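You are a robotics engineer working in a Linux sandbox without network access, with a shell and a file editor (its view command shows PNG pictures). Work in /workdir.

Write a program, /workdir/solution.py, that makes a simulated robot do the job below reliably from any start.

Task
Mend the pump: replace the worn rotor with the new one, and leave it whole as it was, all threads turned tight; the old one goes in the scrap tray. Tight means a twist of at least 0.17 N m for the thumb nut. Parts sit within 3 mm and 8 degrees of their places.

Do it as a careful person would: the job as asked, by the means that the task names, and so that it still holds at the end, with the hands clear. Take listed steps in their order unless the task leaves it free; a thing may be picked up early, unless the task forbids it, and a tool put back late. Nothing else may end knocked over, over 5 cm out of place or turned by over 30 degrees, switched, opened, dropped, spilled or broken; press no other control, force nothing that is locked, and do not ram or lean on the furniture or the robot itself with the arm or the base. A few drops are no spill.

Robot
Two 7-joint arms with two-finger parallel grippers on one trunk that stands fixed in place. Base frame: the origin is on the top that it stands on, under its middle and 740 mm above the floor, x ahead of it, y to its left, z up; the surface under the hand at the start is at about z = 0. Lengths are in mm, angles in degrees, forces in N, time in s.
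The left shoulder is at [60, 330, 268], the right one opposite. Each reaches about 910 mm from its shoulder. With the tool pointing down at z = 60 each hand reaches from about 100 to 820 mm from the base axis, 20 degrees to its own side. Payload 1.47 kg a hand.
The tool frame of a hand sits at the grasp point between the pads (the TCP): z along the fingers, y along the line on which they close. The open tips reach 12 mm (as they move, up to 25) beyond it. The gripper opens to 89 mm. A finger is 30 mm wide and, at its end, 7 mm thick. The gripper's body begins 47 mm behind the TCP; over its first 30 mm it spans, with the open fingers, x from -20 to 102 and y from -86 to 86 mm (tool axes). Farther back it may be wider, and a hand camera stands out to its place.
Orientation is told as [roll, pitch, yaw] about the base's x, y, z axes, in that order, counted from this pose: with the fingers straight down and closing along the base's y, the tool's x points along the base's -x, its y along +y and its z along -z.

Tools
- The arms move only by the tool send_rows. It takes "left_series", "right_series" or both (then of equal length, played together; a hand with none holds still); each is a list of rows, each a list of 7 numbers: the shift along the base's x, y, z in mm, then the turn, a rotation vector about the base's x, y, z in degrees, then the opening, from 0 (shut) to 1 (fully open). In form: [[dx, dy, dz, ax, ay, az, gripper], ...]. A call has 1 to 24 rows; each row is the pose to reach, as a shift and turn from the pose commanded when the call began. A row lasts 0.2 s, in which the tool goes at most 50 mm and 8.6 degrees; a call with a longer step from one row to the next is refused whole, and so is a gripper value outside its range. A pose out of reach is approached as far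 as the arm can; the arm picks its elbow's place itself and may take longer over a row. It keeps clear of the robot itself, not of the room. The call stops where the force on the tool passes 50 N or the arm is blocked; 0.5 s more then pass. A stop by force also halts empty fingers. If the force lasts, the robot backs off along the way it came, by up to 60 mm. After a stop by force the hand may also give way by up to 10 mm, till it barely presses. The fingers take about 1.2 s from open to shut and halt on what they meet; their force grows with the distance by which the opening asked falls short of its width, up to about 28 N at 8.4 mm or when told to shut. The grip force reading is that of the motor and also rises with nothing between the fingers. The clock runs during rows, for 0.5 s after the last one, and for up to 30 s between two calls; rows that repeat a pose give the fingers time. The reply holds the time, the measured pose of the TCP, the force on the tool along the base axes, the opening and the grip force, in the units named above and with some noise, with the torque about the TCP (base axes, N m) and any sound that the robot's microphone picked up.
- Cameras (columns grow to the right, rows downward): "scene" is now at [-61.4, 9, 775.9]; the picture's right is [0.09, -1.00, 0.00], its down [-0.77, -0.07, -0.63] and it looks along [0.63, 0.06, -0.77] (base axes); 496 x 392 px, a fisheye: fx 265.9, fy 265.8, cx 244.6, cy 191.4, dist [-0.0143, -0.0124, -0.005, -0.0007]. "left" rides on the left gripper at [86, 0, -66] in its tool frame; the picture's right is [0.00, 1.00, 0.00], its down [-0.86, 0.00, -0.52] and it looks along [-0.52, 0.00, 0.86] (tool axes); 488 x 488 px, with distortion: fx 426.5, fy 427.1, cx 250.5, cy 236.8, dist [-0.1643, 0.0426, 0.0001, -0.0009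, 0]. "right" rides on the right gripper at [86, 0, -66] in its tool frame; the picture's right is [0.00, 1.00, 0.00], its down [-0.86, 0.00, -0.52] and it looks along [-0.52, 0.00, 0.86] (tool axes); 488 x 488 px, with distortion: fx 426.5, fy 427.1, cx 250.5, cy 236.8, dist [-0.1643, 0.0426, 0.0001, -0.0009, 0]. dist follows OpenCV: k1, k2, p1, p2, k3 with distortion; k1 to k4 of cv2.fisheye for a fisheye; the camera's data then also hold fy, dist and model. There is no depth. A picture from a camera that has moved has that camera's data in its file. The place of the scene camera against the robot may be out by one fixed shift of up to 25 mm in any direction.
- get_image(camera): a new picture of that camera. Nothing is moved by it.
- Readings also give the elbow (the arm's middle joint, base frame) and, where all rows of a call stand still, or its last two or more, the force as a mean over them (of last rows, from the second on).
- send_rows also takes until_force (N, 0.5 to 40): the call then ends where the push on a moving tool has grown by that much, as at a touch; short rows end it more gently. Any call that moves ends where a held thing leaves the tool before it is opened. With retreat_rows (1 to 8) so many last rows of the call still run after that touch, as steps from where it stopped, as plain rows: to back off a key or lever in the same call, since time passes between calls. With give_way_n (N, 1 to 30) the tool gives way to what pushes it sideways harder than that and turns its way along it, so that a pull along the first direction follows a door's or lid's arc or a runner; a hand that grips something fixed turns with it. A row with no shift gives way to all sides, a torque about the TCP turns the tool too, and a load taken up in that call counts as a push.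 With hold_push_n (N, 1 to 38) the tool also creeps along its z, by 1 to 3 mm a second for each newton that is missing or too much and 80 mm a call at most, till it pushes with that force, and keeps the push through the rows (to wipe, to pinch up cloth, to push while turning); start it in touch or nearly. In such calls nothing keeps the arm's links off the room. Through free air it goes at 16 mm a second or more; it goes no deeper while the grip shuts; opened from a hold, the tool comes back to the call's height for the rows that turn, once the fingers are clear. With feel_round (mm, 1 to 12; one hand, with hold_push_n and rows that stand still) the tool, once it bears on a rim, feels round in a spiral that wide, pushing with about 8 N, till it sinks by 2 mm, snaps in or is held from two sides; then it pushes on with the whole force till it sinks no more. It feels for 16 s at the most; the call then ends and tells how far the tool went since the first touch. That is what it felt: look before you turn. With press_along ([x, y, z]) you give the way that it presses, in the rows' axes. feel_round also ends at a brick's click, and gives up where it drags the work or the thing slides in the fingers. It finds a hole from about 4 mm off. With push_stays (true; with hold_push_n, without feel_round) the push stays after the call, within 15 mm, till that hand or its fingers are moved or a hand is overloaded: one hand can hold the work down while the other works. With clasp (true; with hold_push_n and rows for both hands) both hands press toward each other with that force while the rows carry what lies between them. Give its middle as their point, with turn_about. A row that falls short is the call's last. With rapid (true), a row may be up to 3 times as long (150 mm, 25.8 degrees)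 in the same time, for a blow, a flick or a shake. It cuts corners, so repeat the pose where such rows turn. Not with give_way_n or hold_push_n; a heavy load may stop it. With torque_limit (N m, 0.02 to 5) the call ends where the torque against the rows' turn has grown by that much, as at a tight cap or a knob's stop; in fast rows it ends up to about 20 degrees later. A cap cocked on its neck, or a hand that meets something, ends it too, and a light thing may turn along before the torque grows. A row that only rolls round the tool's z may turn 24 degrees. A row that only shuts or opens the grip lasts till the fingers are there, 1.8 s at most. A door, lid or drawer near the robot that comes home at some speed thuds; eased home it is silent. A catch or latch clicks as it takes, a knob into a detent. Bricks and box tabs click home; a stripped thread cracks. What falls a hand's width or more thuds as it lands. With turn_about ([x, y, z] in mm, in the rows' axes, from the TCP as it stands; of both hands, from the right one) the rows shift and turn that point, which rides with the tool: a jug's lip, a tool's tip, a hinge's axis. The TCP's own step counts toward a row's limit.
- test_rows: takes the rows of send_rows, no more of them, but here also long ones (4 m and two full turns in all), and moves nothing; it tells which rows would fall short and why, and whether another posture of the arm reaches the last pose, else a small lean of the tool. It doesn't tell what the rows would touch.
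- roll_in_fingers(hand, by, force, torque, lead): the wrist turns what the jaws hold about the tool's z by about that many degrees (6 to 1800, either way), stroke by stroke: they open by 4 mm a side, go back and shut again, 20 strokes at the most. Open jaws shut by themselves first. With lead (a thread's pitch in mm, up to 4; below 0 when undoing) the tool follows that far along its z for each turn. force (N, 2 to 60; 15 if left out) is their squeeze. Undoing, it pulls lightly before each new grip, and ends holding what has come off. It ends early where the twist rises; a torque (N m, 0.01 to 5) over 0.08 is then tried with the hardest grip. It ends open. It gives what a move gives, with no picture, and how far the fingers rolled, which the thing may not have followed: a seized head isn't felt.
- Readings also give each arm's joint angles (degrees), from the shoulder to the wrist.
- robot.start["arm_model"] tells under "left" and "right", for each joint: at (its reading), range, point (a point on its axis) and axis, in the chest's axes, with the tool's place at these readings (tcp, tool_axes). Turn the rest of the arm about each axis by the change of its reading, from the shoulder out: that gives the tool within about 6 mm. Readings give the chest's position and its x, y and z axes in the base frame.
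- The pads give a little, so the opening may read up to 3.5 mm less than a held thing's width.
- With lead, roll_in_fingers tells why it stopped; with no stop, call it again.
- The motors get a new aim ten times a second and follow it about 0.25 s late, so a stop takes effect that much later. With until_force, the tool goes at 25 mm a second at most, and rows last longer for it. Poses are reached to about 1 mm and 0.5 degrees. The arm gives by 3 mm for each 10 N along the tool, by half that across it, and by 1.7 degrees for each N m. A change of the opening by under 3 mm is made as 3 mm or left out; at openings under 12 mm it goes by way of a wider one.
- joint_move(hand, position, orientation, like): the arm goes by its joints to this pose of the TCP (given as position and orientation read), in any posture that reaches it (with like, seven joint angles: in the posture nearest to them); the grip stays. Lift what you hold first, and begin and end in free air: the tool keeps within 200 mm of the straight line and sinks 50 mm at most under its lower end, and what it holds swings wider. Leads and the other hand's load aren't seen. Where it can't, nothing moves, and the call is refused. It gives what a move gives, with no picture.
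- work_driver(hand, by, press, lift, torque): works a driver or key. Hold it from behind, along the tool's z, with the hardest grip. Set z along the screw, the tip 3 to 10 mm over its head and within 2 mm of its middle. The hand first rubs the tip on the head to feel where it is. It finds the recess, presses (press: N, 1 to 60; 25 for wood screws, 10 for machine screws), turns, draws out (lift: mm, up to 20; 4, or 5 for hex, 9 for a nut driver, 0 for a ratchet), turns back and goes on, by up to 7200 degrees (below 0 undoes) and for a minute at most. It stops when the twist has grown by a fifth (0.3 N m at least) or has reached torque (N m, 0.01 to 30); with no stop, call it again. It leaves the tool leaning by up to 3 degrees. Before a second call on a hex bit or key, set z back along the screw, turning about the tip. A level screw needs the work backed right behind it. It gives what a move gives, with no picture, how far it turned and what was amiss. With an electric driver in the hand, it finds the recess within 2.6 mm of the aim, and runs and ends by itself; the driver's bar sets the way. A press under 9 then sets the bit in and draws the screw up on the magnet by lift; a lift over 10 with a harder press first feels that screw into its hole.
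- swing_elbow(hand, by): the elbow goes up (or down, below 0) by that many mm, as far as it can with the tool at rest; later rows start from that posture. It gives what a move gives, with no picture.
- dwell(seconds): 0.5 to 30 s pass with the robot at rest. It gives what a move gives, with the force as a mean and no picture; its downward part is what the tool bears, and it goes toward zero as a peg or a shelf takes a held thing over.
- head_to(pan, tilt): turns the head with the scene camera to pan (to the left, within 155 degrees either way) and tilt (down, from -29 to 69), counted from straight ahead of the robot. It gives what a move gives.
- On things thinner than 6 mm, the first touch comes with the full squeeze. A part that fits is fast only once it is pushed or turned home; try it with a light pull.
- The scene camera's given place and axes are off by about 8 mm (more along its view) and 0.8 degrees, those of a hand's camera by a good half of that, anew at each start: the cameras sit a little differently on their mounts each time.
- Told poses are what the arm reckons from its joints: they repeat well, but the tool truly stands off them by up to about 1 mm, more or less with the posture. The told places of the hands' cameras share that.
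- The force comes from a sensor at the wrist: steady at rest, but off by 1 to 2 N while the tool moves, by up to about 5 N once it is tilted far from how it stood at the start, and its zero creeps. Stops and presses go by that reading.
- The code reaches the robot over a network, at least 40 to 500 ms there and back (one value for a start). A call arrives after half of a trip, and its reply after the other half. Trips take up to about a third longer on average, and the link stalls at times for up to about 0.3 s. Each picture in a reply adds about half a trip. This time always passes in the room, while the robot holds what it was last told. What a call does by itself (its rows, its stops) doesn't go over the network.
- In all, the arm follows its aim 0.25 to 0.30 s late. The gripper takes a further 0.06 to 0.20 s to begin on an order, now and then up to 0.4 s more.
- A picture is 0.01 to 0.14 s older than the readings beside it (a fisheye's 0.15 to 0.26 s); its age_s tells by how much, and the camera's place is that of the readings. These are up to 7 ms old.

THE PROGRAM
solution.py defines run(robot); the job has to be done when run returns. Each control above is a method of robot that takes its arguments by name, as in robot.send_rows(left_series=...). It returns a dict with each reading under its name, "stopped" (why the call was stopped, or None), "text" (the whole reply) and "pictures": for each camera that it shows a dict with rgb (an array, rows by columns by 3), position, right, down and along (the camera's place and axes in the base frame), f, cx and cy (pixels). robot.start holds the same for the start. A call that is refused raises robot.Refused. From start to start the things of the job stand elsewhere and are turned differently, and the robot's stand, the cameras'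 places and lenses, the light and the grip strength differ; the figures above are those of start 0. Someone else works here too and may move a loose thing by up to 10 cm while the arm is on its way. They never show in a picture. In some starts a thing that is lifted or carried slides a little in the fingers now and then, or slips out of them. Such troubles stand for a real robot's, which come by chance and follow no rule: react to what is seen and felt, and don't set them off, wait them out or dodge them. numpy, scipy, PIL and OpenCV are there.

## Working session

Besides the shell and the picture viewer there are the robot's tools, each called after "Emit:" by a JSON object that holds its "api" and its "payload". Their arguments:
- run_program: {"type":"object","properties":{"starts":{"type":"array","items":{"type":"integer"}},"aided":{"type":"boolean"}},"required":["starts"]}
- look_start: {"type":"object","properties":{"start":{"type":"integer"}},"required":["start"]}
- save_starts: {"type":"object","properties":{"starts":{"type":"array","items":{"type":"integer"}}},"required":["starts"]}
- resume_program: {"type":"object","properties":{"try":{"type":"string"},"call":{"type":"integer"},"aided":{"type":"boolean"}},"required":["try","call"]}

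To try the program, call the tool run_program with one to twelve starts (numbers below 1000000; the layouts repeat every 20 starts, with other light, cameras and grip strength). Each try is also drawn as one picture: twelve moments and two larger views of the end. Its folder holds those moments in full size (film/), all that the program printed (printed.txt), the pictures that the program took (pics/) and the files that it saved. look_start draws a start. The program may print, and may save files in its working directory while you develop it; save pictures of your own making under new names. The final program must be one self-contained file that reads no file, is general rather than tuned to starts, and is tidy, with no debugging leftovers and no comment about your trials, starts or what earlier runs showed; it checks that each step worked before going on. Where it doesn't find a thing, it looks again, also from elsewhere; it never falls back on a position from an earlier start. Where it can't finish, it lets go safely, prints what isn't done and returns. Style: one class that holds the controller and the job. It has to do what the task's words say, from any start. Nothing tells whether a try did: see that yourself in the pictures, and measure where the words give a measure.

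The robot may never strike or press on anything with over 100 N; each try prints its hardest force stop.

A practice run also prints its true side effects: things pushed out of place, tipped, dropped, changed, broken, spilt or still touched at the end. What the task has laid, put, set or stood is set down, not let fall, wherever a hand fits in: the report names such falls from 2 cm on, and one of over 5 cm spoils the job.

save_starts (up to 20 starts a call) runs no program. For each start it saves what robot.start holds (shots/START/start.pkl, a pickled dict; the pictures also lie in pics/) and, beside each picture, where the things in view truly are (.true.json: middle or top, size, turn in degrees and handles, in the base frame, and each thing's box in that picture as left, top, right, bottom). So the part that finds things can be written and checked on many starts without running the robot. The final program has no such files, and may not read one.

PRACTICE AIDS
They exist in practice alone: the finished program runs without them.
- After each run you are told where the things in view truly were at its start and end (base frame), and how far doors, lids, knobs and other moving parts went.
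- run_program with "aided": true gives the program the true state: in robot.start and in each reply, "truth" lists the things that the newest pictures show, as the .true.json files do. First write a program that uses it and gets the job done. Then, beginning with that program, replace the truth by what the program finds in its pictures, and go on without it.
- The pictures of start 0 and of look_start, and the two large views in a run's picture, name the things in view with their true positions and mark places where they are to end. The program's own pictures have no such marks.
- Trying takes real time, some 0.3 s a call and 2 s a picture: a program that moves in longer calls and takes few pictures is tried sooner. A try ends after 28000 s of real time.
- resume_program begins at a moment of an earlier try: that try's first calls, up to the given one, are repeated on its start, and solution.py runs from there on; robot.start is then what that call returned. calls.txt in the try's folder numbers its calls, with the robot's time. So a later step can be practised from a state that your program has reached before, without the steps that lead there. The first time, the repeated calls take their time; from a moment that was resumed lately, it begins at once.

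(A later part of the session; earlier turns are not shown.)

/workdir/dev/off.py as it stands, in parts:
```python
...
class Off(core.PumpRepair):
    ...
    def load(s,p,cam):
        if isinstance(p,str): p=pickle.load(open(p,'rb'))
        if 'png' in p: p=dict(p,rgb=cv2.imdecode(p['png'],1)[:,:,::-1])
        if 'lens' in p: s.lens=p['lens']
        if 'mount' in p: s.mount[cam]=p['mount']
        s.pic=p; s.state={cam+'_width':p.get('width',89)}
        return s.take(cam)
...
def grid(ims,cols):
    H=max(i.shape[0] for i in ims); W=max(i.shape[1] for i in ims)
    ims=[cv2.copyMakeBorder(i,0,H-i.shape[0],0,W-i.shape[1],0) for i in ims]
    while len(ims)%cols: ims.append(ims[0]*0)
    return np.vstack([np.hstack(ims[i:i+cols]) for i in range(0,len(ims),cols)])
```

Emit:
{"api": "run_program", "payload": {"starts": [124,125,126,127,128,129,130,131,132,133,134,135]}}

```text
start 124: the program ran to its end; ended at 619 s after 247 calls; force stops 0; side effects: none; picture: runs/040_start124/film.png
truly, at the start (base frame, mm): new rotor middle [250.0, -258.0, 18.0], turned 114.0 degrees; pump cover middle [360.0, -50.0, 87.0], turned -90.0 degrees; thumb nut middle [360.0, 2.0, 89.0], turned -90.0 degrees; thumb nut middle [360.0, -102.0, 89.0], turned -90.0 degrees; worn rotor middle [360.0, -50.0, 74.0], turned -90.0 degrees; scrap tray top [340.0, 200.0, 4.0], turned -90.0 degrees; leaflet middle [689.0, -138.0, 133.0], turned -100.0 degrees; scrap tray middle [340.0, 200.0, 14.0], turned -90.0 degrees
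truly, at the end (base frame, mm): new rotor middle [360.0, -50.0, 74.0], turned 180.0 degrees; pump cover middle [360.0, -50.0, 87.0], turned -90.0 degrees; thumb nut middle [360.0, 2.0, 88.0], turned 89.0 degrees; thumb nut middle [360.0, -102.0, 88.0], turned 79.0 degrees; worn rotor middle [339.0, 200.0, 22.0], turned -60.0 degrees; scrap tray top [340.0, 200.0, 4.0], turned -90.0 degrees; scrap tray middle [340.0, 200.0, 14.0], turned -90.0 degrees
Could not take the cover off: the cover is not in the fingers.
The pump is mended.

start 125: the program ran to its end; ended at 610 s after 238 calls; force stops 0; side effects: none; picture: runs/040_start125/film.png
truly, at the start (base frame, mm): new rotor middle [136.0, -43.0, 18.0], turned 12.0 degrees; pump cover middle [310.0, -50.0, 87.0], turned -90.0 degrees; thumb nut middle [310.0, 2.0, 89.0], turned -90.0 degrees; thumb nut middle [310.0, -102.0, 89.0], turned -90.0 degrees; worn rotor middle [310.0, -50.0, 74.0], turned -90.0 degrees; scrap tray top [290.0, 200.0, 4.0], turned -90.0 degrees; leaflet middle [531.0, 35.0, 133.0], turned -85.0 degrees; scrap tray middle [290.0, 200.0, 14.0], turned -90.0 degrees
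truly, at the end (base frame, mm): new rotor middle [310.0, -50.0, 74.0], turned -180.0 degrees; pump cover middle [311.0, -50.0, 87.0], turned -90.0 degrees; thumb nut middle [310.0, 2.0, 88.0], turned 69.0 degrees; thumb nut middle [310.0, -102.0, 88.0], turned 74.0 degrees; worn rotor middle [290.0, 200.0, 22.0], turned -61.0 degrees; scrap tray top [290.0, 200.0, 4.0], turned -90.0 degrees; scrap tray middle [290.0, 200.0, 14.0], turned -90.0 degrees
The pump is mended.

start 126: the program ran to its end; ended at 694 s after 246 calls; force stops 0; side effects: none; picture: runs/040_start126/film.png
truly, at the start (base frame, mm): new rotor middle [450.0, -273.0, 18.0], turned 152.0 degrees; pump cover middle [310.0, -50.0, 87.0], turned -90.0 degrees; thumb nut middle [310.0, 2.0, 89.0], turned -90.0 degrees; thumb nut middle [310.0, -102.0, 89.0], turned -90.0 degrees; worn rotor middle [310.0, -50.0, 74.0], turned -90.0 degrees; scrap tray top [290.0, 200.0, 4.0], turned -90.0 degrees; leaflet middle [605.0, 77.0, 133.0], turned -78.0 degrees; scrap tray middle [290.0, 200.0, 14.0], turned -90.0 degrees
truly, at the end (base frame, mm): new rotor middle [310.0, -50.0, 74.0], turned 180.0 degrees; pump cover middle [310.0, -51.0, 87.0], turned -90.0 degrees; thumb nut middle [310.0, 2.0, 88.0], turned 29.0 degrees; thumb nut middle [310.0, -102.0, 88.0], turned 91.0 degrees; worn rotor middle [290.0, 200.0, 22.0], turned -60.0 degrees; scrap tray top [290.0, 200.0, 4.0], turned -90.0 degrees; scrap tray middle [290.0, 200.0, 14.0], turned -90.0 degrees
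Could not put the cover on: the fingers did not get hold of the cover.
The pump is mended.

start 127: the program ran to its end; ended at 590 s after 240 calls; force stops 0; side effects: none; picture: runs/040_start127/film.png
truly, at the start (base frame, mm): new rotor middle [279.0, -41.0, 18.0], turned -51.0 degrees; pump cover middle [360.0, 100.0, 87.0], turned -90.0 degrees; thumb nut middle [360.0, 152.0, 89.0], turned -90.0 degrees; thumb nut middle [360.0, 48.0, 89.0], turned -90.0 degrees; worn rotor middle [360.0, 100.0, 74.0], turned -90.0 degrees; scrap tray top [340.0, 350.0, 4.0], turned -90.0 degrees; scrap tray middle [340.0, 350.0, 14.0], turned -90.0 degrees; leaflet middle [658.0, 210.0, 133.0], turned -99.0 degrees
truly, at the end (base frame, mm): new rotor middle [360.0, 100.0, 74.0], turned 0.0 degrees; pump cover middle [361.0, 100.0, 87.0], turned -90.0 degrees; thumb nut middle [360.0, 152.0, 88.0], turned 71.0 degrees; thumb nut middle [360.0, 48.0, 88.0], turned 87.0 degrees; worn rotor middle [340.0, 350.0, 22.0], turned -30.0 degrees; scrap tray top [340.0, 350.0, 4.0], turned -90.0 degrees; scrap tray middle [340.0, 350.0, 14.0], turned -90.0 degrees
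The pump is mended.

start 128: the program ran to its end; ended at 568 s after 232 calls; force stops 0; side effects: none; picture: runs/040_start128/film.png
truly, at the start (base frame, mm): new rotor middle [371.0, -171.0, 18.0], turned 62.0 degrees; pump cover middle [310.0, 0.0, 87.0], turned -90.0 degrees; thumb nut middle [310.0, 52.0, 89.0], turned -90.0 degrees; thumb nut middle [310.0, -52.0, 89.0], turned -90.0 degrees; worn rotor middle [310.0, 0.0, 74.0], turned -90.0 degrees; scrap tray top [290.0, 250.0, 4.0], turned -90.0 degrees; scrap tray middle [290.0, 250.0, 14.0], turned -90.0 degrees; leaflet middle [575.0, -89.0, 133.0], turned -102.0 degrees
truly, at the end (base frame, mm): new rotor middle [310.0, 0.0, 74.0], turned 180.0 degrees; pump cover middle [309.0, -1.0, 87.0], turned -90.0 degrees; thumb nut middle [310.0, 52.0, 88.0], turned 71.0 degrees; thumb nut middle [310.0, -52.0, 88.0], turned 97.0 degrees; worn rotor middle [290.0, 250.0, 22.0], turned -60.0 degrees; scrap tray top [290.0, 250.0, 4.0], turned -90.0 degrees; scrap tray middle [290.0, 250.0, 14.0], turned -90.0 degrees
The pump is mended.

start 129: the program ran to its end; ended at 668 s after 249 calls; force stops 0; side effects: none; picture: runs/040_start129/film.png
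truly, at the start (base frame, mm): new rotor middle [202.0, -65.0, 18.0], turned -114.0 degrees; pump cover middle [310.0, -50.0, 87.0], turned -90.0 degrees; thumb nut middle [310.0, 2.0, 89.0], turned -90.0 degrees; thumb nut middle [310.0, -102.0, 89.0], turned -90.0 degrees; worn rotor middle [310.0, -50.0, 74.0], turned -90.0 degrees; scrap tray top [290.0, 200.0, 4.0], turned -90.0 degrees; scrap tray middle [290.0, 200.0, 14.0], turned -90.0 degrees; leaflet middle [657.0, -104.0, 133.0], turned -90.0 degrees; glove box middle [680.0, 480.0, 35.0], turned -84.0 degrees
truly, at the end (base frame, mm): new rotor middle [310.0, -50.0, 74.0], turned -90.0 degrees; pump cover middle [311.0, -50.0, 87.0], turned -90.0 degrees; thumb nut middle [310.0, 2.0, 88.0], turned 95.0 degrees; thumb nut middle [310.0, -102.0, 88.0], turned 74.0 degrees; worn rotor middle [290.0, 200.0, 22.0], turned -60.0 degrees; scrap tray top [290.0, 200.0, 4.0], turned -90.0 degrees; scrap tray middle [290.0, 200.0, 14.0], turned -90.0 degrees
Could not screw the left nut on: the fingers did not get hold of the left nut.
The pump is mended.

start 130: the program ran to its end; ended at 624 s after 242 calls; force stops 0; side effects: none; picture: runs/040_start130/film.png
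truly, at the start (base frame, mm): new rotor middle [234.0, -233.0, 18.0], turned -89.0 degrees; pump cover middle [360.0, 0.0, 87.0], turned -90.0 degrees; thumb nut middle [360.0, 52.0, 89.0], turned -90.0 degrees; thumb nut middle [360.0, -52.0, 89.0], turned -90.0 degrees; worn rotor middle [360.0, 0.0, 74.0], turned -90.0 degrees; scrap tray top [340.0, 250.0, 4.0], turned -90.0 degrees; scrap tray middle [340.0, 250.0, 14.0], turned -90.0 degrees; leaflet middle [696.0, -125.0, 133.0], turned -90.0 degrees
truly, at the end (base frame, mm): new rotor middle [360.0, 0.0, 74.0], turned 0.0 degrees; pump cover middle [360.0, 1.0, 87.0], turned -90.0 degrees; thumb nut middle [360.0, 52.0, 88.0], turned 71.0 degrees; thumb nut middle [360.0, -52.0, 88.0], turned 76.0 degrees; worn rotor middle [340.0, 249.0, 22.0], turned -45.0 degrees; scrap tray top [340.0, 250.0, 4.0], turned -90.0 degrees; scrap tray middle [340.0, 250.0, 14.0], turned -90.0 degrees
The pump is mended.

start 131: the program ran to its end; ended at 616 s after 244 calls; force stops 0; side effects: none; picture: runs/040_start131/film.png
truly, at the start (base frame, mm): new rotor middle [233.0, -246.0, 18.0], turned 113.0 degrees; pump cover middle [310.0, 0.0, 87.0], turned -90.0 degrees; thumb nut middle [310.0, 52.0, 89.0], turned -90.0 degrees; thumb nut middle [310.0, -52.0, 89.0], turned -90.0 degrees; worn rotor middle [310.0, 0.0, 74.0], turned -90.0 degrees; scrap tray top [290.0, 250.0, 4.0], turned -90.0 degrees; leaflet middle [554.0, -85.0, 133.0], turned -74.0 degrees; scrap tray middle [290.0, 250.0, 14.0], turned -90.0 degrees
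truly, at the end (base frame, mm): new rotor middle [310.0, 0.0, 74.0], turned 179.0 degrees; pump cover middle [310.0, 0.0, 87.0], turned -90.0 degrees; thumb nut middle [310.0, 52.0, 88.0], turned 70.0 degrees; thumb nut middle [310.0, -52.0, 88.0], turned 90.0 degrees; worn rotor middle [290.0, 250.0, 22.0], turned -60.0 degrees; scrap tray top [290.0, 250.0, 4.0], turned -90.0 degrees; scrap tray middle [290.0, 250.0, 14.0], turned -90.0 degrees
The pump is mended.

start 132: the program ran to its end; ended at 628 s after 236 calls; force stops 0; side effects: none; picture: runs/040_start132/film.png
truly, at the start (base frame, mm): new rotor middle [177.0, -46.0, 18.0], turned -106.0 degrees; pump cover middle [310.0, 0.0, 87.0], turned -90.0 degrees; thumb nut middle [310.0, 52.0, 89.0], turned -90.0 degrees; thumb nut middle [310.0, -52.0, 89.0], turned -90.0 degrees; worn rotor middle [310.0, 0.0, 74.0], turned -90.0 degrees; scrap tray top [290.0, 250.0, 4.0], turned -90.0 degrees; scrap tray middle [290.0, 250.0, 14.0], turned -90.0 degrees; leaflet middle [650.0, 92.0, 133.0], turned -91.0 degrees
truly, at the end (base frame, mm): new rotor middle [310.0, 0.0, 74.0], turned 0.0 degrees; pump cover middle [310.0, -1.0, 87.0], turned -90.0 degrees; thumb nut middle [310.0, 52.0, 88.0], turned 70.0 degrees; thumb nut middle [310.0, -52.0, 88.0], turned 84.0 degrees; worn rotor middle [289.0, 250.0, 22.0], turned -60.0 degrees; scrap tray top [290.0, 250.0, 4.0], turned -90.0 degrees; scrap tray middle [290.0, 250.0, 14.0], turned -90.0 degrees
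The pump is mended.

start 133: the program ran to its end; ended at 647 s after 231 calls; force stops 0; side effects: none; picture: runs/040_start133/film.png
truly, at the start (base frame, mm): new rotor middle [459.0, -266.0, 18.0], turned -167.0 degrees; pump cover middle [360.0, -100.0, 87.0], turned -90.0 degrees; thumb nut middle [360.0, -48.0, 89.0], turned -90.0 degrees; thumb nut middle [360.0, -152.0, 89.0], turned -90.0 degrees; worn rotor middle [360.0, -100.0, 74.0], turned -90.0 degrees; scrap tray top [340.0, 150.0, 4.0], turned -90.0 degrees; scrap tray middle [340.0, 150.0, 14.0], turned -90.0 degrees; leaflet middle [683.0, -213.0, 133.0], turned -102.0 degrees
truly, at the end (base frame, mm): new rotor middle [360.0, -100.0, 74.0], turned -90.0 degrees; pump cover middle [360.0, -99.0, 87.0], turned -90.0 degrees; thumb nut middle [360.0, -48.0, 88.0], turned 76.0 degrees; thumb nut middle [360.0, -152.0, 88.0], turned 79.0 degrees; worn rotor middle [341.0, 150.0, 22.0], turned -96.0 degrees; scrap tray top [340.0, 150.0, 4.0], turned -90.0 degrees
The pump is mended.

start 134: the program ran to its end; ended at 558 s after 234 calls; force stops 0; side effects: none; picture: runs/040_start134/film.png
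truly, at the start (base frame, mm): new rotor middle [271.0, -200.0, 18.0], turned -99.0 degrees; pump cover middle [360.0, 0.0, 87.0], turned -90.0 degrees; thumb nut middle [360.0, 52.0, 89.0], turned -90.0 degrees; thumb nut middle [360.0, -52.0, 89.0], turned -90.0 degrees; worn rotor middle [360.0, 0.0, 74.0], turned -90.0 degrees; scrap tray top [340.0, 250.0, 4.0], turned -90.0 degrees; scrap tray middle [340.0, 250.0, 14.0], turned -90.0 degrees; leaflet middle [603.0, -15.0, 133.0], turned -82.0 degrees
truly, at the end (base frame, mm): new rotor middle [360.0, 0.0, 74.0], turned -90.0 degrees; pump cover middle [360.0, 1.0, 87.0], turned -90.0 degrees; thumb nut middle [360.0, 52.0, 88.0], turned 72.0 degrees; thumb nut middle [360.0, -52.0, 88.0], turned 82.0 degrees; worn rotor middle [340.0, 250.0, 22.0], turned -45.0 degrees; scrap tray top [340.0, 250.0, 4.0], turned -90.0 degrees; scrap tray middle [340.0, 250.0, 14.0], turned -90.0 degrees
The pump is mended.

start 135: the program ran to its end; ended at 612 s after 235 calls; force stops 0; side effects: none; picture: runs/040_start135/film.png
truly, at the start (base frame, mm): new rotor middle [147.0, 82.0, 18.0], turned -38.0 degrees; pump cover middle [310.0, 100.0, 87.0], turned -90.0 degrees; thumb nut middle [310.0, 152.0, 89.0], turned -90.0 degrees; thumb nut middle [310.0, 48.0, 89.0], turned -90.0 degrees; worn rotor middle [310.0, 100.0, 74.0], turned -90.0 degrees; scrap tray top [290.0, 350.0, 4.0], turned -90.0 degrees; leaflet middle [598.0, -7.0, 133.0], turned -75.0 degrees; scrap tray middle [290.0, 350.0, 14.0], turned -90.0 degrees
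truly, at the end (base frame, mm): new rotor middle [310.0, 100.0, 74.0], turned -1.0 degrees; pump cover middle [310.0, 100.0, 87.0], turned -90.0 degrees; thumb nut middle [310.0, 152.0, 88.0], turned 69.0 degrees; thumb nut middle [310.0, 48.0, 88.0], turned 99.0 degrees; worn rotor middle [290.0, 350.0, 22.0], turned -30.0 degrees; scrap tray top [290.0, 350.0, 4.0], turned -90.0 degrees; scrap tray middle [290.0, 350.0, 14.0], turned -90.0 degrees
The pump is mended.
```

```bash
cd /workdir; cmp solution.py dev/core.py && cmp solution.py runs/040_start124/solution.py && echo same; for s in 124 126 129; do echo == $s; python3 - <<EOF
import glob,json,numpy as np
print(' '.join(f.split('/')[-1][:-5]+str(np.round(json.load(open(f))['position']).astype(int).tolist()).replace(' ','') for f in sorted(glob.glob('runs/040_start$s/pics/*.json'))[13:]))
EOF
done
```

```text
same
== 124
038_right[356,-137,226] 044_right[352,-188,216] 083_right[369,-84,216] 123_right[273,-50,266] 126_right[403,24,266] 128_right[403,-125,267] 145_left[258,209,216] 147_left[252,200,216] 154_left[264,158,152] 161_left[264,158,216] 166_right[241,-174,217] 171_right[214,-179,110] 173_right[275,-49,210] 183_right[116,-52,216] 189_right[116,-53,99] 191_right[272,-50,198] 197_right[273,-194,216] 199_right[445,-204,216] 202_right[320,-288,216] 207_right[272,-210,95] 209_right[276,-81,197] 242_right[296,-43,173] 245_right[166,32,216] 247_right[252,140,216] 249_right[326,11,217] 254_right[167,31,95] 257_right[273,4,197] 287_right[280,37,174]
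== 126
038_right[314,-136,226] 044_right[312,-188,216] 083_right[327,-84,216] 131_left[212,211,215] 133_left[205,200,216] 140_left[214,156,153] 146_left[216,157,215] 152_right[453,-199,217] 154_right[451,-185,215] 158_right[375,-232,112] 161_right[224,-50,211] 168_right[421,-244,217] 176_right[420,-246,216] 179_right[172,-244,216] 185_right[346,-230,100] 187_right[224,-50,199] 193_right[124,-110,216] 196_right[177,32,217] 198_right[270,-85,216] 203_right[115,-98,95] 205_right[228,-79,200] 239_right[250,-40,173] 242_right[141,90,216] 244_right[278,25,216] 246_right[109,-12,216] 252_right[104,18,95] 254_right[225,1,193] 285_right[234,40,174]
== 129
038_right[315,-137,227] 044_right[311,-188,217] 083_right[327,-84,216] 131_left[204,202,216] 138_left[216,158,153] 145_left[215,155,215] 150_right[114,-66,216] 155_right[124,-30,111] 157_right[225,-50,211] 164_right[442,30,216] 169_right[443,30,99] 173_right[225,-51,198] 179_right[248,-202,216] 181_right[419,-196,216] 183_right[303,-291,216] 189_right[248,-210,95] 191_right[227,-80,197] 227_right[249,-41,174] 230_right[139,89,216] 232_right[275,26,216] 234_right[108,-12,216] 242_right[146,93,216] 244_right[193,168,216] 246_right[298,106,216] 248_right[155,23,216] 253_right[193,168,95] 256_right[224,1,197] 289_right[247,61,173]
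```

```bash
cd /workdir/dev; python3 - <<'EOF'
import cv2,glob
from off import grid
ims=[]
for s,ns in ((124,(83,123,126,287)),(126,(168,176,179,285)),(129,(230,242,244,289))):
    for n in ns:
        f=glob.glob(f'/workdir/runs/040_start{s}/pics/{n:03d}_*.png')[0]
        im=cv2.resize(cv2.imread(f),None,fx=.62,fy=.62,interpolation=cv2.INTER_AREA); cv2.putText(im,f'{s} #{n}',(3,14),0,0.5,(0,255,0),1); ims.append(im)
cv2.imwrite('a.png',grid(ims,4))
EOF
```

```text
(no output)
```

View /workdir/dev/a.png

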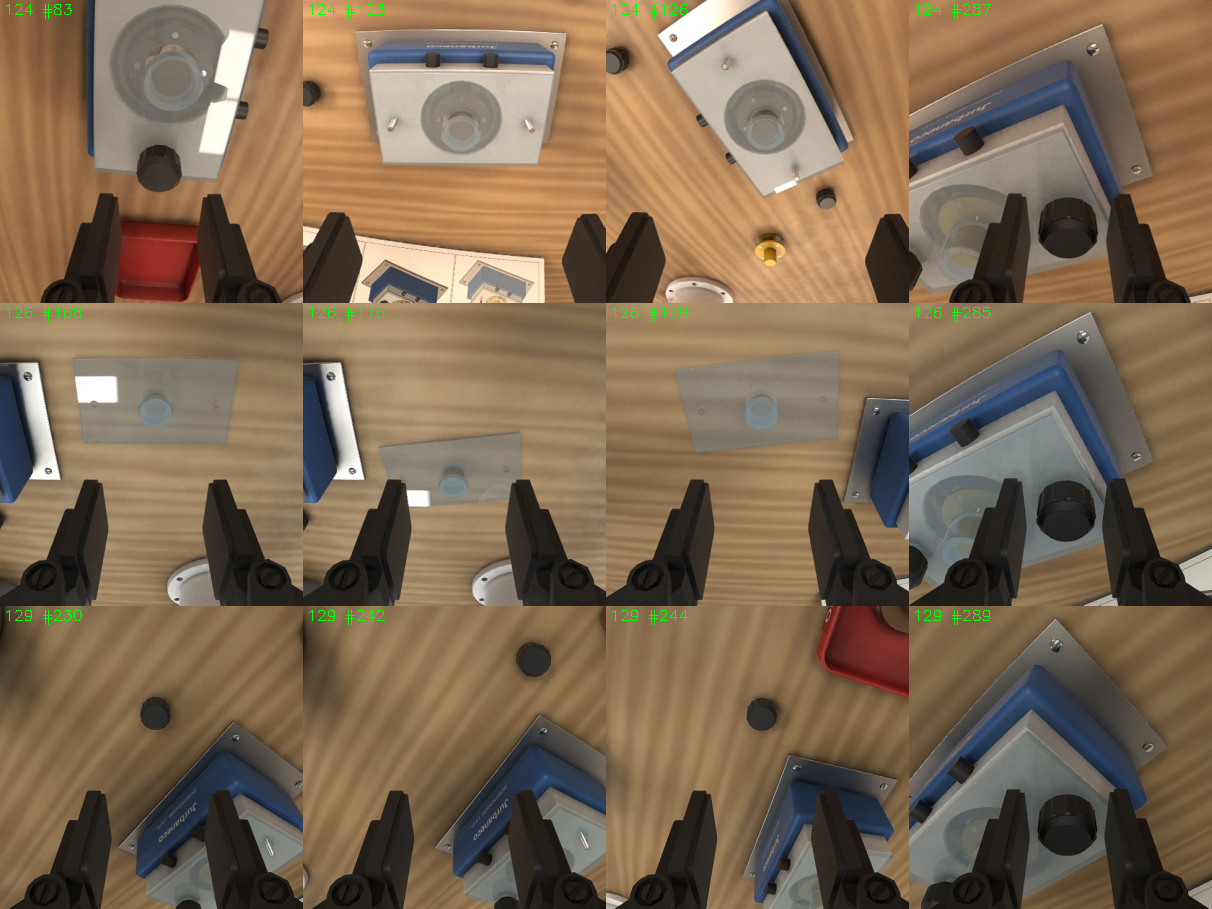

